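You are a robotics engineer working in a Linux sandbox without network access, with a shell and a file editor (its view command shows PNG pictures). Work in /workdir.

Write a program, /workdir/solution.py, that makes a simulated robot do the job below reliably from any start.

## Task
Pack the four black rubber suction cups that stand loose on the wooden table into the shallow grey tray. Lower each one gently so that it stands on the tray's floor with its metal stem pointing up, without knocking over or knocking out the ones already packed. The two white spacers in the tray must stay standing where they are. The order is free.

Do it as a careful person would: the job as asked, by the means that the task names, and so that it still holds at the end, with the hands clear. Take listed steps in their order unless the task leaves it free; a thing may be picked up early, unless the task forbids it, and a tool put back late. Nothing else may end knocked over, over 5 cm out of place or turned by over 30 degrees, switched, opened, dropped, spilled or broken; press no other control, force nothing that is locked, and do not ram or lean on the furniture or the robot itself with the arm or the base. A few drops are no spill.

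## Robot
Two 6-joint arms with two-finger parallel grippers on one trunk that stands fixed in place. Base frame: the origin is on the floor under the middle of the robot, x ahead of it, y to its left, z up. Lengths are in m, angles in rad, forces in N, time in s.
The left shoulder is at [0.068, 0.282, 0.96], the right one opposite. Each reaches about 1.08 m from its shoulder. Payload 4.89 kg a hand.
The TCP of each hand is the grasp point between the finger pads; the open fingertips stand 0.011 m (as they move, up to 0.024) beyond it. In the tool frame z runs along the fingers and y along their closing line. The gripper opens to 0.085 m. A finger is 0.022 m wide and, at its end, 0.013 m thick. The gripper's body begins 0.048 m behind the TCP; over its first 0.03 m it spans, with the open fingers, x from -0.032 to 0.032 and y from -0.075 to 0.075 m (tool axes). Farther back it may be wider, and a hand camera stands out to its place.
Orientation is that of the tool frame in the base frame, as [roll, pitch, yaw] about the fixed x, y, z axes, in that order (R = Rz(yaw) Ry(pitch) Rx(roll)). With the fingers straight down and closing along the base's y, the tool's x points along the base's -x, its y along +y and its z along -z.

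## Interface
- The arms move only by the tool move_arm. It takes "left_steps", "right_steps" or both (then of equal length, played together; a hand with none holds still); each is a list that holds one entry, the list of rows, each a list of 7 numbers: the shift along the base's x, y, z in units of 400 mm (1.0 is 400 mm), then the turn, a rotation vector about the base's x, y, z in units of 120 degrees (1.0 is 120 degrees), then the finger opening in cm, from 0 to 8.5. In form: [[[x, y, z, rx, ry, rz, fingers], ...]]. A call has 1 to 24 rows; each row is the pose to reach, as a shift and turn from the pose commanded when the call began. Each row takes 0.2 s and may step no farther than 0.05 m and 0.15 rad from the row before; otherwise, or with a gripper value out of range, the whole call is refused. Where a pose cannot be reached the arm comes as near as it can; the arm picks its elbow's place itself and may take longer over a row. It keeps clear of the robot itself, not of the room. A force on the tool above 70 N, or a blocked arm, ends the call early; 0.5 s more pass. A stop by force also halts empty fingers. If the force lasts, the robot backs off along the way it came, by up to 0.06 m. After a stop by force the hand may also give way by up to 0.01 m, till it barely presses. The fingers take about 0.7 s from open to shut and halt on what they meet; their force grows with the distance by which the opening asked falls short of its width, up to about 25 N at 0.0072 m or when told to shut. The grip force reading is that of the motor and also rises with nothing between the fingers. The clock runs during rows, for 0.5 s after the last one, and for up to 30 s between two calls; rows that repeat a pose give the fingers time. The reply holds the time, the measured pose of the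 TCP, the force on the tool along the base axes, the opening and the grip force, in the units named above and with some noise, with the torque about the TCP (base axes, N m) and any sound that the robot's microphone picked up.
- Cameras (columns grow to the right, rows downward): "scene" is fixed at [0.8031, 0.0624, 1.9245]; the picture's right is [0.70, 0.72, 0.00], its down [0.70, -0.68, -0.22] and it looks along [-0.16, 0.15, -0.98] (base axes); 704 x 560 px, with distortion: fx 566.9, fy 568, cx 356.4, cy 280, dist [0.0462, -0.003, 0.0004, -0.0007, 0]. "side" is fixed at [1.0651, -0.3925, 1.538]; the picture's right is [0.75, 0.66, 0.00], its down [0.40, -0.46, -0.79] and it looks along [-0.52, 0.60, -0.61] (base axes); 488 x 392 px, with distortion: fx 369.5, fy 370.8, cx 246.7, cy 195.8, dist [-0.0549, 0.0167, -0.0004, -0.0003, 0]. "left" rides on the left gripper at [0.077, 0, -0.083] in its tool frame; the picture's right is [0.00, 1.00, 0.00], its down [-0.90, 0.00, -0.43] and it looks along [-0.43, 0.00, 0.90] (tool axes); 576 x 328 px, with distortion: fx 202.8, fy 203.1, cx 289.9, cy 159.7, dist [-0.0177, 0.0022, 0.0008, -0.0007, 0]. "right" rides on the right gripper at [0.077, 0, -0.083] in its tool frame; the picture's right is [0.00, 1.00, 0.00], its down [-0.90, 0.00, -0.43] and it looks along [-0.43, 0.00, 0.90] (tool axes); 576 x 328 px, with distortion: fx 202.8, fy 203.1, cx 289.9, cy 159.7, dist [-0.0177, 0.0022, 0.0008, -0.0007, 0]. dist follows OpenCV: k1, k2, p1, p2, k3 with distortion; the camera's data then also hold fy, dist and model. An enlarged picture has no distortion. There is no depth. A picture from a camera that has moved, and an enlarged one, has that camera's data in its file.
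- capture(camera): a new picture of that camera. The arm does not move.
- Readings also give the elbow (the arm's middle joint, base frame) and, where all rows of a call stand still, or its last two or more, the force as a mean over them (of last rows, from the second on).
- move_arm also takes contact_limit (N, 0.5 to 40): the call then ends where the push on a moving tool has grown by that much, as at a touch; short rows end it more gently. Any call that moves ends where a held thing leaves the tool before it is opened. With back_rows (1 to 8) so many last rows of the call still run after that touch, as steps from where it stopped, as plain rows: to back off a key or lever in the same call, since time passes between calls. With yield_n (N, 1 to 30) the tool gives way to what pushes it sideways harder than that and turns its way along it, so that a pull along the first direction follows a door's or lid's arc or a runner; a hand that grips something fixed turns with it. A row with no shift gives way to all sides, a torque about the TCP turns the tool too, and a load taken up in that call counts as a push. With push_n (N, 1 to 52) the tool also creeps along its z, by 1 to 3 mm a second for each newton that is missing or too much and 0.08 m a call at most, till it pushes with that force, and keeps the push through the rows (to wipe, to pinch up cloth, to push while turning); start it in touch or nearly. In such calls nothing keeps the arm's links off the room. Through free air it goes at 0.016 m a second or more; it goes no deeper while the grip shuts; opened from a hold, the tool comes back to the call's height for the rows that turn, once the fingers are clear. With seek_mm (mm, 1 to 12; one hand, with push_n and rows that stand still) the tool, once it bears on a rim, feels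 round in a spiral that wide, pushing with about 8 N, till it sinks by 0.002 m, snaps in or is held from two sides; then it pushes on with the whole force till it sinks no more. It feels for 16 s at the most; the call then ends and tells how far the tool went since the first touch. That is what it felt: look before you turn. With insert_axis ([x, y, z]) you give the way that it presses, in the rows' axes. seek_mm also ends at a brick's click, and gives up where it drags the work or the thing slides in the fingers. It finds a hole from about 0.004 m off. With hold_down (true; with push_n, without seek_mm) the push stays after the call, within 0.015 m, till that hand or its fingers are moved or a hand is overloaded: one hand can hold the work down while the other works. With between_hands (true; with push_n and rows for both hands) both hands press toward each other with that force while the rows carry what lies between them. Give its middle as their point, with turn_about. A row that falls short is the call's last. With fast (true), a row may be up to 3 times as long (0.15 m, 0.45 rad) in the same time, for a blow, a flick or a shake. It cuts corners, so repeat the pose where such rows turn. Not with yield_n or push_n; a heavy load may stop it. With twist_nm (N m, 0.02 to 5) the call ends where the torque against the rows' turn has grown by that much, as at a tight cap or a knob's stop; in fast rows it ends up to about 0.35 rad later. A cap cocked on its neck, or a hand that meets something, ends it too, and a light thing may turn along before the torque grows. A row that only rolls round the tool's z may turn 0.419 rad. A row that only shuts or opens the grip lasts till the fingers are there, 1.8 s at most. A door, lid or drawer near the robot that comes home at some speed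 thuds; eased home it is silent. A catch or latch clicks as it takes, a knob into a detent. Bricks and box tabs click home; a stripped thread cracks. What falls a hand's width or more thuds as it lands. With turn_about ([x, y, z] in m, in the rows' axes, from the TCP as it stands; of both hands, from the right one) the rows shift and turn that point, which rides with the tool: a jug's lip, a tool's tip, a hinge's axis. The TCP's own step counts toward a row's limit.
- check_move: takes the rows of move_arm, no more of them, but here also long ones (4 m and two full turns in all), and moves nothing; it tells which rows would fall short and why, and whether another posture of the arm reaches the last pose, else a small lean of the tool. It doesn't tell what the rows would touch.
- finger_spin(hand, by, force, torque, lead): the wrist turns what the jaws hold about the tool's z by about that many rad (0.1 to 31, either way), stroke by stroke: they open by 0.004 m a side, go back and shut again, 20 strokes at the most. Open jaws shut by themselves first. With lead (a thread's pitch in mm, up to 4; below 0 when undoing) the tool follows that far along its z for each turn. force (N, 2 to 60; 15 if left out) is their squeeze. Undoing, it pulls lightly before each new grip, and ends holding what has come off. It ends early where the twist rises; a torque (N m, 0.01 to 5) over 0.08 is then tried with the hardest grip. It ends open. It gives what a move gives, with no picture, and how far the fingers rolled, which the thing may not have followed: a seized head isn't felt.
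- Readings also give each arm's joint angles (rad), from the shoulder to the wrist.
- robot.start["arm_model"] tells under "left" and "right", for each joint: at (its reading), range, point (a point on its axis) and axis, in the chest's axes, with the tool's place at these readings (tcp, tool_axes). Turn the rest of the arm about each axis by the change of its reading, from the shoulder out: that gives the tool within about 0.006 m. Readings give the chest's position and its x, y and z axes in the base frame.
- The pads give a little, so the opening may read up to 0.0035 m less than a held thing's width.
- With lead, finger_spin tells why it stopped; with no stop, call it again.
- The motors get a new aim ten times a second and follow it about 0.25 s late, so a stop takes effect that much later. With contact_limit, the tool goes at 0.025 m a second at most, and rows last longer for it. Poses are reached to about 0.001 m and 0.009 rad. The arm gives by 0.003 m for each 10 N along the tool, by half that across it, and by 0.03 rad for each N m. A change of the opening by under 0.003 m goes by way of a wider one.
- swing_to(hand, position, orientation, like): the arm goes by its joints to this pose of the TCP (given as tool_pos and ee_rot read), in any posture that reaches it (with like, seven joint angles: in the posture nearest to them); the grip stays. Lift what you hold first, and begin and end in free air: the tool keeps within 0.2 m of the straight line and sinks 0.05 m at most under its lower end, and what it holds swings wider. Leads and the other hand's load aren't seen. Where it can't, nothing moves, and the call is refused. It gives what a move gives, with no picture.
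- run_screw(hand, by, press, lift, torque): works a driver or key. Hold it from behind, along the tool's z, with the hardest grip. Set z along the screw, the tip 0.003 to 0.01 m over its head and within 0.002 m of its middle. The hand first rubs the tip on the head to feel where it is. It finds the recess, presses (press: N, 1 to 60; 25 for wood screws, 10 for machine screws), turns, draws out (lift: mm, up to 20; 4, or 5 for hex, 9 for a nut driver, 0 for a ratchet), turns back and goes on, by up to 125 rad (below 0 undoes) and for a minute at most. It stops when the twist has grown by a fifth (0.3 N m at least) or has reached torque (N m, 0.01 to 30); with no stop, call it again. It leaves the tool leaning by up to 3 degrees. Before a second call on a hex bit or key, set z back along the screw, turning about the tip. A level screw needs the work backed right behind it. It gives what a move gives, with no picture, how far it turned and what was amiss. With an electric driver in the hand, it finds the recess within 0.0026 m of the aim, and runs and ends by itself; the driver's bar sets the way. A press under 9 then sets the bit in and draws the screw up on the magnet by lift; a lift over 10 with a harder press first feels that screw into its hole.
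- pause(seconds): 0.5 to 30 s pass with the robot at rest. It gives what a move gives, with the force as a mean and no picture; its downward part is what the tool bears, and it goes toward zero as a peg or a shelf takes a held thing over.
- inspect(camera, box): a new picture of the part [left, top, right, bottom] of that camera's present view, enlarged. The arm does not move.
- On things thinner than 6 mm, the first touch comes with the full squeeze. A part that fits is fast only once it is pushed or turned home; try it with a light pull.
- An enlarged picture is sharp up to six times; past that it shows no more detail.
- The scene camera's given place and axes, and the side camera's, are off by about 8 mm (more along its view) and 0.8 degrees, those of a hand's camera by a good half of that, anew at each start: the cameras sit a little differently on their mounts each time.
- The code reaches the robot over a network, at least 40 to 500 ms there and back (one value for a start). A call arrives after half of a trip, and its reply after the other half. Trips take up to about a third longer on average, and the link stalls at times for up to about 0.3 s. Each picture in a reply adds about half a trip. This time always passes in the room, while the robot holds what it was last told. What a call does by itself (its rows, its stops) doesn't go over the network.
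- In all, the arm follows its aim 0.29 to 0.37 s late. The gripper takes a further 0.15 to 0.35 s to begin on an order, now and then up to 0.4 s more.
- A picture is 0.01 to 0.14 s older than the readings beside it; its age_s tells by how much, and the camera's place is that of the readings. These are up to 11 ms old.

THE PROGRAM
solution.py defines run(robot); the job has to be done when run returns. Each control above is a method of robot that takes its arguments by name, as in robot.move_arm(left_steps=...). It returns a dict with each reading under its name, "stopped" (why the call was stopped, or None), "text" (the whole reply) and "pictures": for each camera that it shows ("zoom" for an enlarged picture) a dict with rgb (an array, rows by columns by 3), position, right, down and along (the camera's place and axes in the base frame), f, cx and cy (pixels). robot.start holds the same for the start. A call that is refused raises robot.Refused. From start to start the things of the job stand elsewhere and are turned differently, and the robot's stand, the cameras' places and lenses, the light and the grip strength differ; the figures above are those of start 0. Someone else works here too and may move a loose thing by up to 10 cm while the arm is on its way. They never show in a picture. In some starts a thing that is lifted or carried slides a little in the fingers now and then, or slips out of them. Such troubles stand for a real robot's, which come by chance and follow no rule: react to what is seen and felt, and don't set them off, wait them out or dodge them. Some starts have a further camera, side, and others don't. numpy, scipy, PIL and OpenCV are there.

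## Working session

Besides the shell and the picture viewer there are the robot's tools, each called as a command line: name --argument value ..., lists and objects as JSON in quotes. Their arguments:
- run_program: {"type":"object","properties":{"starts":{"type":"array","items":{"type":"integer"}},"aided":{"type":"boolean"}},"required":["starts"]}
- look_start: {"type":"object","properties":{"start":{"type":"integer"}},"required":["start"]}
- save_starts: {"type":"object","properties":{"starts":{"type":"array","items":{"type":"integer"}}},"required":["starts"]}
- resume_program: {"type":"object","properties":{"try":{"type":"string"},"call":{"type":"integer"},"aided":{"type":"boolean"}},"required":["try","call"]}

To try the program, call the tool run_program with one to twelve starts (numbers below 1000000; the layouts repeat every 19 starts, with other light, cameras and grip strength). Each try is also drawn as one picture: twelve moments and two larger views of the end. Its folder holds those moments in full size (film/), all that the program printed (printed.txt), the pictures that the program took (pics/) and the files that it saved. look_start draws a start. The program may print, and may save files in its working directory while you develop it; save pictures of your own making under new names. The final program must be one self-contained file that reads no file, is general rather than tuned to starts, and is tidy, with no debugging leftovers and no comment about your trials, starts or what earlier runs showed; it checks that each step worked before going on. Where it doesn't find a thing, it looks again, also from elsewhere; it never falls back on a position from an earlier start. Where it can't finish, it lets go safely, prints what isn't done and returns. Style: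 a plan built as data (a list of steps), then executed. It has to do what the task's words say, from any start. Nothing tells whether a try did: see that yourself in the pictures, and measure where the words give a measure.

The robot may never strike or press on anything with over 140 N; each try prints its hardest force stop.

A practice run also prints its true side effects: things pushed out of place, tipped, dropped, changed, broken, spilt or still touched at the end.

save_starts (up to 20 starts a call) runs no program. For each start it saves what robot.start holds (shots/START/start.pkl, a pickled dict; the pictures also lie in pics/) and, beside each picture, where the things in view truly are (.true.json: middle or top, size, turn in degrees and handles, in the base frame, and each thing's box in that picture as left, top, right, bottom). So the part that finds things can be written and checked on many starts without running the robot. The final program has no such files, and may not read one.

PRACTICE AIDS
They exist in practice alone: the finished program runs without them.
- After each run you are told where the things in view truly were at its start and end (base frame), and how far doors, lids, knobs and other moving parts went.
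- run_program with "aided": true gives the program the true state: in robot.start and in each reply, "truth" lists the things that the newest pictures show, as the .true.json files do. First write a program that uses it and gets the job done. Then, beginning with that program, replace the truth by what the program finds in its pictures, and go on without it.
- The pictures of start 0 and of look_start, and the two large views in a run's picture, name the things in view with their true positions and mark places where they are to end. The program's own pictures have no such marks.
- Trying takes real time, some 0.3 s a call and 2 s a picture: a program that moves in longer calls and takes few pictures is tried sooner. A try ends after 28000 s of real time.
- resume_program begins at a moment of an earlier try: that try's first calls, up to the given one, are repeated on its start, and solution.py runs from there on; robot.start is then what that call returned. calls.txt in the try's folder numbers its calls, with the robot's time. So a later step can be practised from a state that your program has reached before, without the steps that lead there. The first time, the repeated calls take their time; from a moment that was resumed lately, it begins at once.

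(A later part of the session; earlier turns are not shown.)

```bash
cd /workdir && cat src/e_job.py; cat build.sh; cat src/z_dev.py
```

```text
# ---------------------------------------------------------------- the job

class Job:
    """What is known of the table, and the steps that plans are made of."""

    def __init__(self, robot):
        self.hands = [Hand(robot, "left"), Hand(robot, "right")]
        self.fixed = [Camera(robot, name) for name in ("scene", "side") if name in robot.start["pictures"]]
        self.ahead = np.array(robot.start["chest position"]) + [0.7, 0, 0]
        self.level = None  # the table's height
        self.level_felt = False
        self.chart = self.tray = self.carrying = None
        self.spacers, self.loose, self.packed = [], [], []
        self.set_down = []  # where cups were lowered and let go
        self.tried = []  # tool poses in which a cup was reached for

    # What is known.

    def at_level(self, point, height=0.0):
        return np.array([point[0], point[1], self.level + height])

    def over_tray(self, points):
        """Level distance from the tray's outer wall, below zero inside."""
        return tray_distance(self.tray.inverse().carry(points)[..., :2])

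    def support(self, point):
        """The spot on the table or the tray's floor under a point."""
        return self.at_level(point, TRAY_FLOOR if self.tray and self.over_tray(point) < 0 else 0.0)

    def stands(self, cup):
        """Whether a cup is upright on the table or the tray's floor."""
        return cup.tilt < MOST_TILT and abs(cup.point[2] - self.support(cup.point)[2]) < 0.005

    def is_packed(self, cup):
        return (self.stands(cup) and self.over_tray(cup.point) < 0.002 - TRAY_WALL - CUP_RADIUS
                and any(gap(cup.point, spot) < 0.008 for spot in self.set_down))

    def tops(self, but=None, rim=True):
        """Points on top of all that stands on the table, but for one cup."""
        parts = [self.chart.tops()]
        parts += [cup.carry(part[::2]) for cup in self.loose + self.packed if cup is not but for part in CUP_PARTS]
        parts += [foot + lathe([(SPACER_RADIUS, SPACER_HEIGHT), (0.005, SPACER_HEIGHT)], 16) for foot in self.spacers]
        if rim:
            corners = hull(tray_outline(0)[:, :2])
            wall = np.linspace(corners, np.roll(corners, 1, axis=0), 2)
            wall = np.vstack([np.linspace(a, b, int(gap(a, b) / 0.004) + 1) for a, b in zip(*wall)])
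            parts.append(self.tray.carry(np.column_stack([wall, np.full(len(wall), TRAY_RIM)])))
        return np.vstack(parts)

    def free_spot(self, near, hand, but=None):
        """A bare place on the table, in easy reach and close to a point."""
        steps = np.arange(-0.4, 0.4, 0.01)
        spots = self.at_level(near) + np.array([[x, y, 0] for x, y in product(steps, steps)])
        room = np.minimum.reduce([cKDTree(self.tops(but)[:, :2]).query(spots[:, :2])[0],
                                  self.chart.from_edge(spots) - 0.02, self.over_tray(spots)])
        cost = (np.linalg.norm(spots - near, axis=1) + 20 * np.maximum(0.07 - room, 0)
                + 5 * np.maximum(np.linalg.norm(spots - hand.base, axis=1) - 0.68, 0))
        return spots[cost.argmin()]

    def awkwardness(self, hand, tool, opening, tops):
        """The arm's strain in a pose, plus a cost for coming close to things."""
        strain = hand.strain(tool)
        if strain == np.inf:
            return np.inf
        points = tool.carry(hand_points(opening))
        if points[:, 2].min() < self.support(tool.point)[2] + 0.002:
            return np.inf
        return strain + 30 * max(1 - clearance(points, tops) / 0.012, 0) ** 2

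    def best_rest(self, hand, hold, goal, tops):
        """The handiest way to let go of a cup at a goal, as (cost, the cup's pose)."""
        foot = goal + CUP_RADIUS * np.hypot(*hold.slant[:2, 2]) * UP
        yaw = bearing(goal - hand.base) - bearing(hold.slant @ hold.tool.axes[:, 1]) + np.pi / 2
        rests = [Pose(foot, turn((yaw + swing) * UP) @ hold.slant) for swing in np.radians(np.arange(-90, 91, 15))]
        return min(((self.awkwardness(hand, rest @ hold.tool, hold.opening, tops), rest) for rest in rests),
                   key=lambda pair: pair[0])

    def best_hold(self, hand, cup, goal):
        """The handiest way to bring a cup to a goal, as (cost, hold, the cup's pose there)."""
        tops, options = self.tops(but=cup), []

        def cost_of(hold):
            tool = cup @ hold.tool
            repeats = sum(gap(tool.point, old.point) < 0.004 and np.abs(tool.axes - old.axes).max() < 0.12
                          for old in self.tried)
            return hold.cost + 2 * repeats + self.awkwardness(hand, tool, hold.opening, tops)

        for holds in ways_to_hold(cup, self.over_tray(goal) < 0):
            hold = min(holds, key=cost_of)
            cost, rest = self.best_rest(hand, hold, goal, tops)
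            options.append((cost_of(hold) + cost, hold, rest))
        return min(options, key=lambda option: option[0])

    def route(self, errand, start):
        """A smooth, low way for the cup's foot that keeps off other things and the table's edge."""
        ends = np.array([start[:2], errand.goal[:2]])
        pulls = np.array(list(product(np.linspace(-1, 1, 9), repeat=2))) * np.clip(gap(*ends), 0.08, 0.25)
        share = np.linspace(0, 1, 41)[:, None, None, None]
        ways = ((1 - share) ** 2 * (ends[0] + share * (2 * ends[0] + 3 * pulls[:, None]))
                + share ** 2 * (ends[1] + (1 - share) * (2 * ends[1] + 3 * pulls[None]))).reshape(41, -1, 2)
        ways = np.concatenate([ways, np.full(ways.shape[:2] + (1,), self.level)], axis=-1)
        things = cKDTree(self.tops(but=errand.cup, rim=False)[:, :2])
        room = things.query(ways[..., :2], distance_upper_bound=0.08)[0] - CUP_RADIUS
        wall = self.over_tray(ways)
        reach = np.linalg.norm(ways - errand.hand.base, axis=-1)
        risk = (1 + 40 * np.maximum(1 - room / 0.035, 0) ** 2
                + 12 * np.clip((CUP_RADIUS + 0.012 - np.abs(wall)) / 0.012, 0, 1)
                + 40 * np.maximum(1 - self.chart.from_edge(ways) / 0.07, 0) ** 2
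                + 2000 * np.maximum(reach - max(reach[0, 0], reach[-1, 0], 0.8), 0))
        best = ((risk[1:] + risk[:-1]) * np.linalg.norm(np.diff(ways, axis=0), axis=-1)).sum(axis=0).argmin()
        tight = room[:, best] < np.where(wall[:, best] < 0, 0.007, 0.015)
        tight = ndimage.uniform_filter1d(ndimage.maximum_filter1d(np.float32(tight), 9), 5)
        return ways[:, best] + np.outer(LOW_CARRY + tight * (HIGH_CARRY - LOW_CARRY), UP)

    # Looking.

    def go_look(self, hand, spot, distance, yaw):
        """Bring one hand's camera over a spot, with the other hand out of the way."""
        for other in self.hands:
            if other is not hand:
                self.park(other)
        self.lift_clear(hand)
        hand.opening = TRAVEL_OPENING
        hand.move(hand.lookout(spot, distance, yaw))

    def sight(self, hand, near, distance=0.2, swing=0.0):
        """Measure the cup that is nearest to where one was last seen; says how far off it was."""
        aim = near.point
        for aside in (swing, swing / 2, 0.6, -0.6):
            self.go_look(hand, self.support(aim), distance, bearing(aim - hand.base) + aside)
            view = hand.camera.look()
            spots = [spot for spot in dark_spots(view, self.at_level(near.point), 0.16)
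                     if all(gap(spot, cup.point) > 0.02 for cup in self.packed + self.loose if cup is not near)]
            spots.sort(key=lambda spot: gap(spot, near.point))
            for spot in spots[:3]:
                cup = hand.camera.measure(self.support(spot))
                if cup:
                    moved = gap(cup.point, near.point)
                    near.point, near.axes = cup.point, cup.axes
                    self.chart.note(view, self.loose + self.packed, self.tray)
                    return moved
            aim, distance = spots[0] if spots else near.point, 0.22
        raise Setback("a cup is no longer where it was seen")

    def search(self, camera):
        """Add what one picture shows to the survey."""
        view, seen = camera.look(), []

        def is_new(spot):
            return (0.3 < min(gap(spot, hand.base) for hand in self.hands) < 1.15
                    and all(gap(spot, cup.point) > 0.036 for cup in self.loose + self.packed)
                    and not (self.tray and self.over_tray(spot) < 0.01))

        levels = self.ahead[2] + np.array([0, -0.15, -0.3, 0.15]) if self.level is None else [self.level]
        for level in levels:
            for spot in filter(is_new, dark_spots(view, np.append(self.ahead[:2], level), Chart.HALF)):
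                if len(self.loose + self.packed + seen) < CUP_COUNT:
                    seen += filter(None, [camera.measure(spot, 0.02)])
            if seen:
                break
        if self.level is None:
            if not seen:
                return
            self.level = float(np.median([cup.point[2] for cup in seen]))
        for cup in seen:
            height = self.level + CUP_RADIUS * np.sin(cup.tilt)
            self.loose.append(Pose(view.on_level(view.project(cup.point), height), cup.axes))
        self.tray = self.tray or find_tray(view, self.at_level(self.ahead), 0.7)
        self.chart = self.chart or Chart(self.at_level(self.ahead))
        self.chart.note(view, self.loose + self.packed, self.tray)

    def sweep(self, enough):
        """Search the table with the hands' cameras until enough is found."""
        for hand, (x, y) in product(self.hands, ((-0.05, 0.15), (0.17, 0.15), (0.17, 0.55), (-0.05, 0.55))):
            if not enough():
                spot = self.ahead + [x, y * np.sign(hand.base[1]), 0]
                self.go_look(hand, spot if self.level is None else self.at_level(spot), 0.32, 0)
                self.search(hand.camera)
        return enough()

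    # Steps that prepare and end the work.

    def lift_clear(self, hand):
        if self.level is not None:
            hand.rise(self.level + 0.09)

    def park(self, hand):
        if np.linalg.norm(hand.pose.point - hand.home.point) > 0.02:
            self.lift_clear(hand)
            hand.move(hand.home)

    def survey(self):
        """Find the tray and the cups with the fixed cameras, or failing that with the hands'."""
        self.chart, self.tray, self.loose, self.packed = None, None, [], []
        for camera in self.fixed:
            if not self.tray or len(self.loose) < CUP_COUNT:
                self.search(camera)
        if not self.sweep(lambda: self.tray and (self.loose or any(hand.calibrated for hand in self.hands))):
            raise Setback("the tray or the cups cannot be seen")

    def seek_missing_cups(self):
        """If all cups that were seen are packed but some are missing, search with the hands."""
        if not self.sweep(lambda: self.loose or len(self.packed) >= CUP_COUNT):
            raise Setback("a cup cannot be found")

    def feel_level(self, hand, cup):
        """Touch the bare table beside a cup with shut fingers to learn its height."""
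        expected = cup.point[2] - self.support(cup.point)[2] + self.level
        spot = self.free_spot(cup.point, hand)
        over = Pose(np.append(spot[:2], expected + TIP + 0.014), attitude(bearing(spot - hand.base), 0))
        hand.opening = 0.008
        hand.move(over.shifted(0.05 * UP), over, pace=0.03)
        touched = hand.creep(-0.028 * UP, 0.0008)
        level = hand.pose.point[2] - TIP
        hand.rise(expected + 0.09)
        if not touched or abs(level - expected) > 0.012:
            raise Setback("the table was not felt where it was seen")
        self.tray.point[2] = self.chart.middle[2] = self.level = level
        self.level_felt = True

    def calibrate(self, hand):
        """Find how a hand's camera sits on its mount, from three sides of one cup."""
        if hand.calibrated:
            return
        cup = min(self.loose + self.packed, key=lambda cup: gap(cup.point, hand.base) + cup.tilt)
        sightings = []
        for swing in (0, -0.7, 0.7, 0, -0.7, 0.7):
            if self.sight(hand, cup, 0.17 if sightings else 0.2, swing) > 0.014:
                sightings = []
            view = hand.camera.close
            sightings.append((view.given, view.pose.inverse().carry(cup.point)))
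            if len(sightings) == 3:
                break
        if not self.level_felt:
            self.feel_level(hand, cup)
        foot = self.support(cup.point)[2] + CUP_RADIUS * np.sin(cup.tilt)
        off_rim = abs(self.over_tray(cup.point)) > 0.01
        foot_slack = 0.0003 if cup.tilt < MOST_TILT and off_rim else 0.01

        def misses(guess):
            error, place = guess[:6], guess[6:]
            seen = [given.nudged(error).carry(local) - place for given, local in sightings]
            return np.concatenate([np.ravel(seen) / 0.0004, error / ([0.004] * 3 + [0.006] * 3),
                                   [(place[2] - foot) / foot_slack]])

        fit = least_squares(misses, np.append(np.zeros(6), cup.point), x_scale=0.001)
        if len(sightings) < 3 or np.abs(fit.fun).max() > 4:
            raise Setback("the views of a cup do not agree")
        hand.camera.mount_error, hand.calibrated = fit.x[:6], True
        cup.point = fit.x[6:]

    def inspect_tray(self):
        """Measure the tray and the spacers, and tell the packed cups from the loose ones."""
        hand = min(self.hands, key=lambda hand: (not hand.calibrated, gap(hand.base, self.tray.point)))
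        self.calibrate(hand)
        across = wrapped(2 * bearing(self.tray.axes[:, 1])) / 2
        for swing in (0, 0.4, -0.4):
            self.go_look(hand, self.tray.point, 0.26, across + swing)
            view = hand.camera.look()
            tray = find_tray(view, self.tray.point, 0.2)
            self.spacers = find_spacers(view, tray) if tray else []
            if len(self.spacers) == SPACER_COUNT:
                break
        if not tray:
            raise Setback("the tray is no longer where it was seen")
        self.tray = tray
        spots = [spot for spot in dark_spots(view, tray.point, 0.2) if self.over_tray(spot) < 0.03]
        cups = [cup for cup in (hand.camera.measure(self.support(spot)) for spot in spots) if cup]
        others = self.loose + self.packed
        for cup in cups:
            others.sort(key=lambda other: gap(other.point, cup.point))
            others = others[1:] if others and gap(others[0].point, cup.point) < 0.045 else others
        self.packed = [cup for cup in cups if self.is_packed(cup)]
        self.loose = others + [cup for cup in cups if not self.is_packed(cup)]
        self.chart.note(view, self.loose + self.packed, tray)

    # Steps of an errand.

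    def find_cup(self, errand):
        """Look at the cup from close by, and choose the hold."""
        self.calibrate(errand.hand)
        if self.sight(errand.hand, errand.cup) > 0.04:
            self.sight(errand.hand, errand.cup)
        cost, errand.hold, errand.rest = self.best_hold(errand.hand, errand.cup, errand.goal)
        if cost == np.inf:
            errand.goal = self.free_spot((errand.cup.point + errand.goal) / 2, errand.hand, but=errand.cup)
            cost, errand.hold, errand.rest = self.best_hold(errand.hand, errand.cup, errand.goal)
        if cost == np.inf:
            raise Setback("a cup is out of reach")

    def check_cup(self, errand, within):
        """Measure the cup afresh; it must not have been moved."""
        cup = errand.hand.camera.measure(self.support(errand.cup.point), 0.008, errand.cup)
        if not cup or np.linalg.norm(cup.point - errand.cup.point) > within:
            raise Setback("the cup is not seen where it was")
        errand.cup.point = cup.point

    def grasp_pose(self, errand):
        """Where the tool takes the cup; one that stands is known to be level on its support."""
        cup = errand.cup
        if self.stands(cup):
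            cup = Pose(self.support(cup.point), turn(bearing(cup.axes[:, 0]) * UP))
        return cup @ errand.hold.tool

    def reach_for_cup(self, errand):
        """Bring the open fingers round the cup, watching it on the way."""
        hand, tool = errand.hand, self.grasp_pose(errand)
        self.tried.append(tool)
        hand.opening = errand.hold.opening
        back = way_out(tool)
        lowest = tool.carry(hand_points(hand.opening))[:, 2].min()
        standoff = back * max(self.level + CLUTTER_HEIGHT - lowest, 0.02) / back[2]
        hand.move(tool.shifted(standoff + 0.03 * back), tool.shifted(standoff), pace=0.03)
        self.check_cup(errand, 0.005)
        tool = self.grasp_pose(errand)
        hand.settle(tool.shifted(standoff), 0.003)
        if hand.creep(tool.point - hand.pose.point, 0.0025):
            raise Setback("the fingers met something on their way down")
        self.check_cup(errand, 0.003)
        hand.settle(self.grasp_pose(errand))

    def holds_cup(self, errand):
        return abs(errand.hand.width - errand.hold.width) < 0.004

    def take_cup(self, errand):
        """Shut the fingers, which centres the cup between them."""
        hand = errand.hand
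        standing = self.grasp_pose(errand) @ errand.hold.tool.inverse()
        hand.grip(0)
        if not self.holds_cup(errand):
            hand.grip(errand.hold.opening)
            raise Setback("the fingers did not shut on the cup as they should")
        offset = hand.pose.inverse().carry(standing.point) * [1, 0, 1]
        errand.hold.tool = Pose(offset, errand.hold.tool.axes.T).inverse()
        self.carrying = errand

    def check_hold(self, errand):
        if not self.holds_cup(errand):
            raise Setback("the cup slipped out of the fingers")

    def carry_cup(self, errand):
        """Lift the cup a little and bring it over its goal."""
        hand, tool = errand.hand, errand.hold.tool
        cup = hand.pose @ tool.inverse()
        way = self.route(errand, cup.point)
        turns = Slerp([0, 1], Rotation.from_matrix([cup.axes, errand.rest.axes]))(np.linspace(0, 1, len(way)))
        path = [Pose(point, axes) for point, axes in zip(way, turns.as_matrix())]
        path = [pose.shifted(CUP_RADIUS * np.sin(min(pose.tilt, np.pi / 2)) * UP) @ tool for pose in path]
        hand.move(path[0], pace=0.01)
        self.check_hold(errand)
        hand.move(*path[1:], pace=0.025)
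        self.check_hold(errand)

    def check_tray(self, errand):
        """See that the tray is still where the cup is about to be lowered."""
        if self.over_tray(errand.goal) < 0:
            tray = find_tray(errand.hand.camera.look(), self.tray.point, 0.2)
            if tray and gap(tray.point, self.tray.point) > 0.01:
                self.tray = tray
                raise Setback("the tray was moved")

    def lower_cup(self, errand):
        """Down until the cup is felt to stand, which is early if it has slid in the fingers."""
        hand = errand.hand
        tool = errand.rest @ errand.hold.tool
        near = tool.shifted(MOST_SLIDE * UP)
        blocked = hand.creep(near.point - hand.pose.point, 0.002)
        self.check_hold(errand)
        if blocked:
            raise Setback("the cup met something on its way down")
        hand.settle(near, 0.002)
        touched = hand.creep(tool.point - 0.004 * UP - hand.pose.point, 0.0007)
        self.check_hold(errand)
        if not touched:
            raise Setback("the cup was not felt to stand")

    def let_go(self, errand):
        errand.hand.grip(errand.hold.opening - 0.004)
        self.carrying = None

    def release_cup(self, errand):
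        self.let_go(errand)
        self.set_down.append(errand.goal)
        errand.hand.rise(errand.hand.pose.point[2] + 0.05)

    def confirm_cup(self, errand):
        """See that the cup stands where it was put."""
        cup = errand.hand.camera.measure(errand.goal)
        if not cup or not self.stands(cup):
            raise Setback("the cup is not seen standing where it was put")
        errand.cup.point, errand.cup.axes = cup.point, cup.axes
        if self.is_packed(cup):
            self.packed.append(errand.cup)
            self.loose = [other for other in self.loose if other is not errand.cup]

    def divert(self, errand):
        """Make a free spot on the table the goal of a cup that is still held."""
        errand.goal = self.free_spot(errand.hand.pose.point, errand.hand, but=errand.cup)
        errand.rest = self.best_rest(errand.hand, errand.hold, errand.goal, self.tops(but=errand.cup))[1]

    # Plans: lists of (step, its arguments).

    def parking_plan(self):
        return [(self.park, hand) for hand in self.hands]

    def survey_plan(self):
        return self.parking_plan() + [(self.survey,), (self.inspect_tray,), (self.seek_missing_cups,)]

    def packing_plan(self):
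        """Each loose cup gets the nearest slot and the handier arm; cups over the tray go first."""
        slots = plan_slots(self.tray, self.spacers, self.packed, max(CUP_COUNT - len(self.packed), len(self.loose)))
        slots = min(permutations(slots, len(self.loose)),
                    key=lambda order: sum(gap(cup.point, slot) ** 2 for cup, slot in zip(self.loose, order)))
        errands = []
        for cup, slot in zip(self.loose, slots):
            hand = min(self.hands, key=lambda hand: (self.best_hold(hand, cup, slot)[0] - hand.calibrated,
                                                     gap(cup.point, hand.base)))
            errands.append(Errand(hand, cup, slot))
        errands.sort(key=lambda errand: (self.over_tray(errand.cup.point) > CUP_RADIUS,
                                         not errand.hand.calibrated, errand.hand.name,
                                         gap(errand.goal, self.tray.point)))
        steps = [self.find_cup, self.reach_for_cup, self.take_cup, self.carry_cup,
                 self.check_tray, self.lower_cup, self.release_cup, self.confirm_cup]
        return [(step, errand) for errand in errands for step in steps]

    def rescue_plan(self):
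        """After a setback: a cup that is still held is set down on the table."""
        errand = self.carrying
        if errand is None:
            return []
        if not self.holds_cup(errand):
            return [(self.let_go, errand)]
        return [(step, errand) for step in (self.divert, self.carry_cup, self.lower_cup, self.release_cup)]

    def left_undone(self):
        missing = [f"only {len(self.packed)} of {CUP_COUNT} cups are seen standing in the tray"
                   ] * (len(self.packed) < CUP_COUNT)
        return missing + [f"only {len(self.spacers)} of {SPACER_COUNT} spacers are seen standing"
                          ] * (len(self.spacers) < SPACER_COUNT)


def execute(plan):
    """Run the steps in order; says whether all of them worked."""
    for step, *arguments in plan:
        try:
            step(*arguments)
        except Exception as setback:  # a refused call or an unreadable picture is a setback too
            print(f"{step.__name__}: {setback}")
            return False
    return True


def run(robot):
    job, failed_surveys = Job(robot), 0
    for _ in range(ROUNDS):
        failed_surveys = 0 if execute(job.survey_plan()) else failed_surveys + 1
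        if not failed_surveys and job.loose:
            execute(job.packing_plan())
        elif failed_surveys in (0, MOST_FAILED_SURVEYS):
            break
        for _ in range(2):
            execute(job.rescue_plan())
        if job.carrying:
            execute([(job.let_go, job.carrying)])
    execute(job.parking_plan())
    undone = job.left_undone()
    print("Not done: " + "; ".join(undone) if undone else "All four cups stand in the tray.")
#!/bin/bash
cd /workdir; cat src/[a-e]_*.py > solution.py
for x in "$@"; do cat src/z_$x.py >> solution.py; done
python3 -c "import solution"


# ---- development tracing
import time as _t
def _f(p): return np.round(1000*np.asarray(p),1).tolist()
def _d(c): return None if c is None else '%s t%.1f y%.0f'%(_f(c.point),np.degrees(c.tilt),np.degrees(bearing(c.axes[:,0]))%60)
_q=[0]
_quality=CupFinder.quality
def _qq(self,cup):
    q=_quality(self,cup);_q[0]=max(_q[0],q);return q
CupFinder.quality=_qq
_measure=Camera.measure
def _m(self,spot,*a):
    _q[0]=0;c=_measure(self,spot,*a);print('    measure',self.name,_f(spot),'->',_d(c),'q%.2f'%_q[0]);return c
Camera.measure=_m
def _wrap(name):
    f=getattr(Job,name)
    def g(self,*a,**k):
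        t=_t.process_time()
        try: return f(self,*a,**k)
        finally:
            e=a[0] if a and isinstance(a[0],Errand) else None
            h=e.hand if e else a[0] if a and isinstance(a[0],Hand) else None
            s='%s clock %s cpu %.1f'%(name,max(x.reading['clock'] for x in self.hands),_t.process_time()-t)
            if h: s+=' %s %s w%.1f F%s'%(h.name,_f(h.pose.point),1000*h.width,h.reading[h.name+'_contact_force'])
            if name=='find_cup' and e.hold: s+=' w%.0f slant %.0f'%(1000*e.hold.width,np.degrees(e.rest.tilt))+' lean %.0f goal %s stretch %.3f %.3f'%(180-np.degrees(e.hold.tool.tilt),_f(e.goal),h.stretch(e.cup@e.hold.tool),h.stretch(e.rest@e.hold.tool))
            if name=='reach_for_cup': s+=' err %s'%_f(h.pose.point-self.grasp_pose(e).point)
            if name=='lower_cup': s+=' err %s'%_f(h.pose.point-(e.rest@e.hold.tool).point)
            if name=='calibrate': s+=' mount %s'%_f(h.camera.mount_error)
            if name in('survey','feel_level','inspect_tray') and self.tray: s+=' level %.4f tray %s %.1f spacers %s loose %s packed %d'%(self.level,_f(self.tray.point),np.degrees(bearing(self.tray.axes[:,0])),[_f(x[:2]) for x in self.spacers],[_f(c.point[:2]) for c in self.loose],len(self.packed))
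            if not(name=='calibrate' and _t.process_time()-t<.01): print(s)
    g.__name__=name;setattr(Job,name,g)
for _n in 'survey feel_level calibrate inspect_tray find_cup reach_for_cup take_cup carry_cup check_tray lower_cup release_cup confirm_cup divert packing_plan'.split(): _wrap(_n)
_route=Job.route
def _r(self,e,s):
    w=_route(self,e,s);print('    route',[np.round(1000*p).astype(int).tolist() for p in w[::8]],'max z',round(w[:,2].max(),3));return w
Job.route=_r
_run=run
def run(robot):
    import sys,io,contextlib
    out=sys.stdout
    with open('trace.txt','w',buffering=1) as f, contextlib.redirect_stdout(f): _run(robot)
    import re
    print(''.join(l[:150].rstrip()+'\n' for l in open('trace.txt') if re.match(r'\w+:|All|Not|DROP',l)))
```

run_program --starts '[19,20,21,22,23,24,25,26,27,28,29,30]'

```text
start 19: the program ran to its end; ended at 216 s after 102 calls; force stops 0; side effects: none; picture: runs/012_start19/film.png
truly, at the start (base frame, m): spare suction cup middle [0.603, 0.133, 0.934], turned 164.0 degrees; seal tray top [0.75, 0.155, 0.924], turned -90.0 degrees; spare suction cup middle [0.824, 0.529, 0.934], turned -90.0 degrees; spare suction cup middle [0.758, -0.104, 0.934], turned 179.0 degrees; spare suction cup middle [0.666, -0.121, 0.934], turned 28.0 degrees; white nylon spacer middle [0.775, 0.24, 0.936], turned -90.0 degrees; white nylon spacer middle [0.725, 0.07, 0.936], turned -90.0 degrees; roller wheel middle [0.88, 0.55, 0.936], turned to 0.0 degrees (shut 0.0, open 360.0); seam roller middle [0.888, 0.638, 0.934], turned -90.0 degrees; brass thumb nut middle [0.73, -0.165, 0.928], turned -90.0 degrees; grey seal tray middle [0.75, 0.155, 0.927], turned -90.0 degrees
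truly, at the end (base frame, m): spare suction cup middle [0.768, 0.174, 0.938], turned -170.0 degrees; seal tray top [0.75, 0.155, 0.924], turned -90.0 degrees; spare suction cup middle [0.731, 0.212, 0.938], turned -107.0 degrees; spare suction cup middle [0.768, 0.095, 0.938], turned -160.0 degrees; spare suction cup middle [0.732, 0.134, 0.938], turned 67.0 degrees; white nylon spacer middle [0.775, 0.24, 0.936], turned -90.0 degrees; white nylon spacer middle [0.725, 0.07, 0.936], turned -90.0 degrees
truly, parts that move: roller wheel turns from 0 (shut) to 360 (open) degrees: 0 at the start, 0 to 0 on the way, 0 at the end
All four cups stand in the tray.

start 20: the program ran to its end; ended at 229 s after 126 calls; force stops 0; side effects: none; picture: runs/012_start20/film.png
truly, at the start (base frame, m): spare suction cup middle [0.704, 0.198, 0.934], turned 123.0 degrees; seal tray top [0.8, -0.135, 0.924], turned -90.0 degrees; spare suction cup middle [0.874, 0.178, 0.934], turned -139.0 degrees; spare suction cup middle [0.866, -0.503, 0.934], turned -175.0 degrees; spare suction cup middle [0.837, -0.427, 0.934], turned 145.0 degrees; white nylon spacer middle [0.825, -0.05, 0.936], turned -90.0 degrees; white nylon spacer middle [0.775, -0.22, 0.936], turned -90.0 degrees; brass thumb nut middle [0.78, -0.455, 0.928], turned -90.0 degrees; grey seal tray middle [0.8, -0.135, 0.927], turned -90.0 degrees
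truly, at the end (base frame, m): spare suction cup middle [0.784, -0.08, 0.938], turned 116.0 degrees; seal tray top [0.8, -0.135, 0.924], turned -90.0 degrees; spare suction cup middle [0.82, -0.12, 0.938], turned 174.0 degrees; spare suction cup middle [0.82, -0.197, 0.938], turned -134.0 degrees; spare suction cup middle [0.784, -0.159, 0.938], turned 170.0 degrees; white nylon spacer middle [0.825, -0.05, 0.936], turned -90.0 degrees; white nylon spacer middle [0.775, -0.22, 0.936], turned -90.0 degrees
truly, parts that move: roller wheel turns from 0 (shut) to 360 (open) degrees: 0 at the start, 0 to 0 on the way, 0 at the end
All four cups stand in the tray.

start 21: the program ran to its end; ended at 195 s after 107 calls; force stops 0; side effects: none; picture: runs/012_start21/film.png
truly, at the start (base frame, m): spare suction cup middle [0.625, -0.14, 0.934], turned 38.0 degrees; seal tray top [0.8, -0.227, 0.924], turned -90.0 degrees; spare suction cup middle [0.65, 0.074, 0.934], turned -73.0 degrees; spare suction cup middle [0.679, -0.381, 0.934], turned 27.0 degrees; spare suction cup middle [0.775, -0.611, 0.934], turned -121.0 degrees; white nylon spacer middle [0.825, -0.142, 0.936], turned -90.0 degrees; white nylon spacer middle [0.775, -0.312, 0.936], turned -90.0 degrees; brass thumb nut middle [0.78, -0.547, 0.928], turned -90.0 degrees
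truly, at the end (base frame, m): spare suction cup middle [0.821, -0.21, 0.938], turned 45.0 degrees; seal tray top [0.8, -0.227, 0.924], turned -90.0 degrees; spare suction cup middle [0.783, -0.173, 0.938], turned -71.0 degrees; spare suction cup middle [0.783, -0.248, 0.938], turned 44.0 degrees; spare suction cup middle [0.819, -0.289, 0.938], turned -80.0 degrees; white nylon spacer middle [0.825, -0.142, 0.936], turned -90.0 degrees; white nylon spacer middle [0.775, -0.312, 0.936], turned -90.0 degrees
All four cups stand in the tray.

start 22: the program ran to its end; ended at 196 s after 100 calls; force stops 0; side effects: none; picture: runs/012_start22/film.png
truly, at the start (base frame, m): spare suction cup middle [0.86, 0.269, 0.934], turned 115.0 degrees; seal tray top [0.75, 0.174, 0.924], turned -90.0 degrees; spare suction cup middle [0.671, 0.4, 0.934], turned -166.0 degrees; spare suction cup middle [0.844, -0.043, 0.934], turned -116.0 degrees; spare suction cup middle [0.871, 0.127, 0.934], turned -108.0 degrees; white nylon spacer middle [0.775, 0.259, 0.936], turned -90.0 degrees; white nylon spacer middle [0.725, 0.089, 0.936], turned -90.0 degrees; grey seal tray middle [0.75, 0.174, 0.927], turned -90.0 degrees; brass thumb nut middle [0.73, -0.146, 0.928], turned -90.0 degrees; roller wheel middle [0.88, 0.55, 0.936], turned to 0.0 degrees (shut 0.0, open 360.0); seam roller middle [0.888, 0.638, 0.934], turned -90.0 degrees
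truly, at the end (base frame, m): spare suction cup middle [0.77, 0.192, 0.938], turned 133.0 degrees; seal tray top [0.751, 0.174, 0.924], turned -90.0 degrees; spare suction cup middle [0.734, 0.23, 0.938], turned -165.0 degrees; spare suction cup middle [0.771, 0.113, 0.938], turned -98.0 degrees; spare suction cup middle [0.734, 0.152, 0.938], turned -112.0 degrees; white nylon spacer middle [0.775, 0.259, 0.936], turned -90.0 degrees; white nylon spacer middle [0.726, 0.088, 0.936], turned -90.0 degrees
truly, parts that move: roller wheel turns from 0 (shut) to 360 (open) degrees: 0 at the start, 0 to 0 on the way, 0 at the end
All four cups stand in the tray.

start 23: the program ran to its end; ended at 206 s after 116 calls; force stops 0; side effects: none; picture: runs/012_start23/film.png
truly, at the start (base frame, m): spare suction cup middle [0.742, 0.342, 0.934], turned 21.0 degrees; seal tray top [0.678, 0.05, 0.924], turned -90.0 degrees; spare suction cup middle [0.823, 0.373, 0.934], turned 29.0 degrees; spare suction cup middle [0.683, -0.141, 0.934], turned -3.0 degrees; spare suction cup middle [0.571, -0.243, 0.934], turned 79.0 degrees; white nylon spacer middle [0.703, 0.135, 0.936], turned -90.0 degrees; white nylon spacer middle [0.653, -0.035, 0.936], turned -90.0 degrees; brass thumb nut middle [0.658, -0.27, 0.928], turned -90.0 degrees; grey seal tray middle [0.678, 0.05, 0.927], turned -90.0 degrees
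truly, at the end (base frame, m): spare suction cup middle [0.659, 0.109, 0.938], turned 17.0 degrees; seal tray top [0.678, 0.05, 0.924], turned -90.0 degrees; spare suction cup middle [0.696, 0.07, 0.938], turned 2.0 degrees; spare suction cup middle [0.697, -0.008, 0.938], turned 10.0 degrees; spare suction cup middle [0.662, 0.03, 0.938], turned 118.0 degrees; white nylon spacer middle [0.703, 0.135, 0.936], turned -90.0 degrees; white nylon spacer middle [0.653, -0.035, 0.936], turned -90.0 degrees; brass thumb nut middle [0.658, -0.27, 0.928], turned -90.0 degrees
truly, parts that move: roller wheel turns from 0 (shut) to 360 (open) degrees: 0 at the start, 0 to 0 on the way, 0 at the end
reach_for_cup: the cup is not seen where it was
All four cups stand in the tray.

start 24: the program ran to its end; ended at 217 s after 125 calls; force stops 0; side effects: none; picture: runs/012_start24/film.png
truly, at the start (base frame, m): spare suction cup middle [0.582, 0.158, 0.934], turned -32.0 degrees; seal tray top [0.7, -0.072, 0.924], turned -90.0 degrees; spare suction cup middle [0.821, 0.026, 0.934], turned 10.0 degrees; spare suction cup middle [0.694, -0.478, 0.934], turned 78.0 degrees; spare suction cup middle [0.67, -0.248, 0.934], turned -156.0 degrees; white nylon spacer middle [0.725, 0.013, 0.936], turned -90.0 degrees; white nylon spacer middle [0.675, -0.157, 0.936], turned -90.0 degrees; brass thumb nut middle [0.68, -0.392, 0.928], turned -90.0 degrees; grey seal tray middle [0.7, -0.072, 0.927], turned -90.0 degrees
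truly, at the end (base frame, m): spare suction cup middle [0.684, -0.013, 0.938], turned -57.0 degrees; seal tray top [0.701, -0.073, 0.924], turned -90.0 degrees; spare suction cup middle [0.719, -0.053, 0.938], turned 0.0 degrees; spare suction cup middle [0.72, -0.131, 0.938], turned 115.0 degrees; spare suction cup middle [0.682, -0.093, 0.938], turned -121.0 degrees; white nylon spacer middle [0.725, 0.012, 0.936], turned -90.0 degrees; white nylon spacer middle [0.676, -0.158, 0.936], turned -90.0 degrees; brass thumb nut middle [0.68, -0.392, 0.928], turned -90.0 degrees
carry_cup: stopped in row 9 (right hand): the held thing left the tool; the commanded pose is now the measured one
All four cups stand in the tray.

start 25: the program ran to its end; ended at 235 s after 120 calls; force stops 0; side effects: none; picture: runs/012_start25/film.png
truly, at the start (base frame, m): spare suction cup middle [0.643, 0.027, 0.934], turned -86.0 degrees; seal tray top [0.8, -0.124, 0.924], turned -90.0 degrees; spare suction cup middle [0.716, 0.134, 0.934], turned -87.0 degrees; spare suction cup middle [0.62, -0.402, 0.934], turned 162.0 degrees; spare suction cup middle [0.872, -0.553, 0.934], turned -35.0 degrees; white nylon spacer middle [0.825, -0.039, 0.936], turned -90.0 degrees; white nylon spacer middle [0.775, -0.209, 0.936], turned -90.0 degrees; grey seal tray middle [0.8, -0.124, 0.927], turned -90.0 degrees
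truly, at the end (base frame, m): spare suction cup middle [0.819, -0.107, 0.938], turned -68.0 degrees; seal tray top [0.8, -0.124, 0.924], turned -90.0 degrees; spare suction cup middle [0.784, -0.069, 0.938], turned -124.0 degrees; spare suction cup middle [0.784, -0.148, 0.938], turned 172.0 degrees; spare suction cup middle [0.821, -0.185, 0.938], turned -13.0 degrees; white nylon spacer middle [0.825, -0.039, 0.936], turned -90.0 degrees; white nylon spacer middle [0.775, -0.209, 0.936], turned -90.0 degrees
reach_for_cup: the cup is not seen where it was
All four cups stand in the tray.

start 26: the program ran to its end; ended at 241 s after 103 calls; force stops 0; side effects: none; picture: runs/012_start26/film.png
truly, at the start (base frame, m): spare suction cup middle [0.869, 0.433, 0.934], turned 25.0 degrees; seal tray top [0.75, 0.124, 0.924], turned -90.0 degrees; spare suction cup middle [0.701, 0.517, 0.934], turned -21.0 degrees; spare suction cup middle [0.79, -0.048, 0.934], turned 80.0 degrees; spare suction cup middle [0.664, -0.279, 0.934], turned 175.0 degrees; white nylon spacer middle [0.775, 0.209, 0.936], turned -90.0 degrees; white nylon spacer middle [0.725, 0.039, 0.936], turned -90.0 degrees; grey seal tray middle [0.75, 0.124, 0.927], turned -90.0 degrees
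truly, at the end (base frame, m): spare suction cup middle [0.769, 0.143, 0.938], turned 8.0 degrees; seal tray top [0.75, 0.124, 0.924], turned -90.0 degrees; spare suction cup middle [0.732, 0.18, 0.938], turned -50.0 degrees; spare suction cup middle [0.733, 0.102, 0.938], turned 65.0 degrees; spare suction cup middle [0.769, 0.065, 0.938], turned -162.0 degrees; white nylon spacer middle [0.775, 0.209, 0.936], turned -90.0 degrees; white nylon spacer middle [0.725, 0.039, 0.936], turned -90.0 degrees
truly, parts that move: roller wheel turns from 0 (shut) to 360 (open) degrees: 0 at the start, 0 to 0 on the way, 0 at the end
All four cups stand in the tray.

start 27: the program ran to its end; ended at 237 s after 135 calls; force stops 0; side effects: none; picture: runs/012_start27/film.png
truly, at the start (base frame, m): spare suction cup middle [0.84, 0.204, 0.934], turned -44.0 degrees; seal tray top [0.75, -0.15, 0.924], turned -90.0 degrees; spare suction cup middle [0.587, 0.083, 0.934], turned -57.0 degrees; spare suction cup middle [0.735, -0.581, 0.934], turned -118.0 degrees; spare suction cup middle [0.748, -0.387, 0.934], turned -47.0 degrees; white nylon spacer middle [0.775, -0.065, 0.936], turned -90.0 degrees; white nylon spacer middle [0.725, -0.235, 0.936], turned -90.0 degrees; brass thumb nut middle [0.73, -0.47, 0.928], turned -90.0 degrees; grey seal tray middle [0.75, -0.15, 0.927], turned -90.0 degrees
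truly, at the end (base frame, m): spare suction cup middle [0.769, -0.132, 0.938], turned -67.0 degrees; seal tray top [0.749, -0.15, 0.924], turned -90.0 degrees; spare suction cup middle [0.732, -0.094, 0.938], turned -65.0 degrees; spare suction cup middle [0.77, -0.212, 0.938], turned -74.0 degrees; spare suction cup middle [0.732, -0.172, 0.938], turned -10.0 degrees; white nylon spacer middle [0.774, -0.065, 0.936], turned -90.0 degrees; white nylon spacer middle [0.724, -0.235, 0.936], turned -90.0 degrees; brass thumb nut middle [0.73, -0.47, 0.928], turned -90.0 degrees
truly, parts that move: roller wheel turns from 0 (shut) to 360 (open) degrees: 0 at the start, 0 to 0 on the way, 0 at the end
carry_cup: stopped in row 11 (right hand): the held thing left the tool; the commanded pose is now the measured one
All four cups stand in the tray.

start 28: the program ran to its end; ended at 331 s after 148 calls; force stops 0; side effects: none; picture: runs/012_start28/film.png
truly, at the start (base frame, m): spare suction cup middle [0.765, 0.397, 0.934], turned 70.0 degrees; seal tray top [0.75, 0.088, 0.924], turned -90.0 degrees; spare suction cup middle [0.592, 0.301, 0.934], turned 138.0 degrees; spare suction cup middle [0.849, -0.063, 0.934], turned 70.0 degrees; spare suction cup middle [0.85, 0.006, 0.934], turned 113.0 degrees; white nylon spacer middle [0.775, 0.173, 0.936], turned -90.0 degrees; white nylon spacer middle [0.725, 0.003, 0.936], turned -90.0 degrees; brass thumb nut middle [0.73, -0.232, 0.928], turned -90.0 degrees; grey seal tray middle [0.75, 0.088, 0.927], turned -90.0 degrees
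truly, at the end (base frame, m): spare suction cup middle [0.767, 0.105, 0.938], turned 66.0 degrees; seal tray top [0.749, 0.088, 0.924], turned -90.0 degrees; spare suction cup middle [0.731, 0.144, 0.938], turned 142.0 degrees; spare suction cup middle [0.732, 0.065, 0.938], turned 62.0 degrees; spare suction cup middle [0.769, 0.027, 0.938], turned 138.0 degrees; white nylon spacer middle [0.775, 0.173, 0.936], turned -90.0 degrees; white nylon spacer middle [0.724, 0.003, 0.936], turned -90.0 degrees
truly, parts that move: roller wheel turns from 0 (shut) to 360 (open) degrees: 0 at the start, 0 to 0 on the way, 0 at the end
lower_cup: the cup met something on its way down
All four cups stand in the tray.

start 29: the program ran to its end; ended at 208 s after 117 calls; force stops 0; side effects: none; picture: runs/012_start29/film.png
truly, at the start (base frame, m): spare suction cup middle [0.894, 0.409, 0.934], turned 151.0 degrees; seal tray top [0.75, 0.2, 0.924], turned -90.0 degrees; spare suction cup middle [0.658, 0.216, 0.934], turned 168.0 degrees; spare suction cup middle [0.871, -0.038, 0.934], turned -159.0 degrees; spare suction cup middle [0.762, -0.025, 0.934], turned 28.0 degrees; white nylon spacer middle [0.775, 0.285, 0.936], turned -90.0 degrees; white nylon spacer middle [0.725, 0.115, 0.936], turned -90.0 degrees; brass thumb nut middle [0.73, -0.12, 0.928], turned -90.0 degrees; grey seal tray middle [0.75, 0.2, 0.927], turned -90.0 degrees
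truly, at the end (base frame, m): spare suction cup middle [0.732, 0.256, 0.938], turned 137.0 degrees; seal tray top [0.75, 0.2, 0.924], turned -90.0 degrees; spare suction cup middle [0.767, 0.218, 0.938], turned -166.0 degrees; spare suction cup middle [0.77, 0.14, 0.938], turned -159.0 degrees; spare suction cup middle [0.731, 0.178, 0.938], turned 70.0 degrees; white nylon spacer middle [0.775, 0.285, 0.936], turned -90.0 degrees; white nylon spacer middle [0.725, 0.115, 0.936], turned -90.0 degrees
truly, parts that move: roller wheel turns from 0 (shut) to 360 (open) degrees: 0 at the start, 0 to 0 on the way, 0 at the end
reach_for_cup: the cup is not seen where it was
All four cups stand in the tray.

start 30: the program ran to its end; ended at 210 s after 100 calls; force stops 0; side effects: none; picture: runs/012_start30/film.png
truly, at the start (base frame, m): spare suction cup middle [0.608, 0.334, 0.934], turned -66.0 degrees; seal tray top [0.75, 0.234, 0.924], turned -90.0 degrees; spare suction cup middle [0.859, 0.292, 0.934], turned 128.0 degrees; spare suction cup middle [0.825, -0.055, 0.934], turned 133.0 degrees; spare suction cup middle [0.855, 0.123, 0.934], turned 13.0 degrees; white nylon spacer middle [0.775, 0.319, 0.936], turned -90.0 degrees; white nylon spacer middle [0.725, 0.149, 0.936], turned -90.0 degrees; grey seal tray middle [0.75, 0.234, 0.927], turned -90.0 degrees
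truly, at the end (base frame, m): spare suction cup middle [0.731, 0.292, 0.938], turned -40.0 degrees; seal tray top [0.75, 0.234, 0.924], turned -90.0 degrees; spare suction cup middle [0.768, 0.254, 0.938], turned 138.0 degrees; spare suction cup middle [0.769, 0.175, 0.938], turned 131.0 degrees; spare suction cup middle [0.732, 0.215, 0.938], turned 13.0 degrees; white nylon spacer middle [0.775, 0.319, 0.936], turned -90.0 degrees; white nylon spacer middle [0.725, 0.149, 0.936], turned -90.0 degrees
truly, parts that move: roller wheel turns from 0 (shut) to 360 (open) degrees: 0 at the start, 0 to 0 on the way, 0 at the end
All four cups stand in the tray.
```

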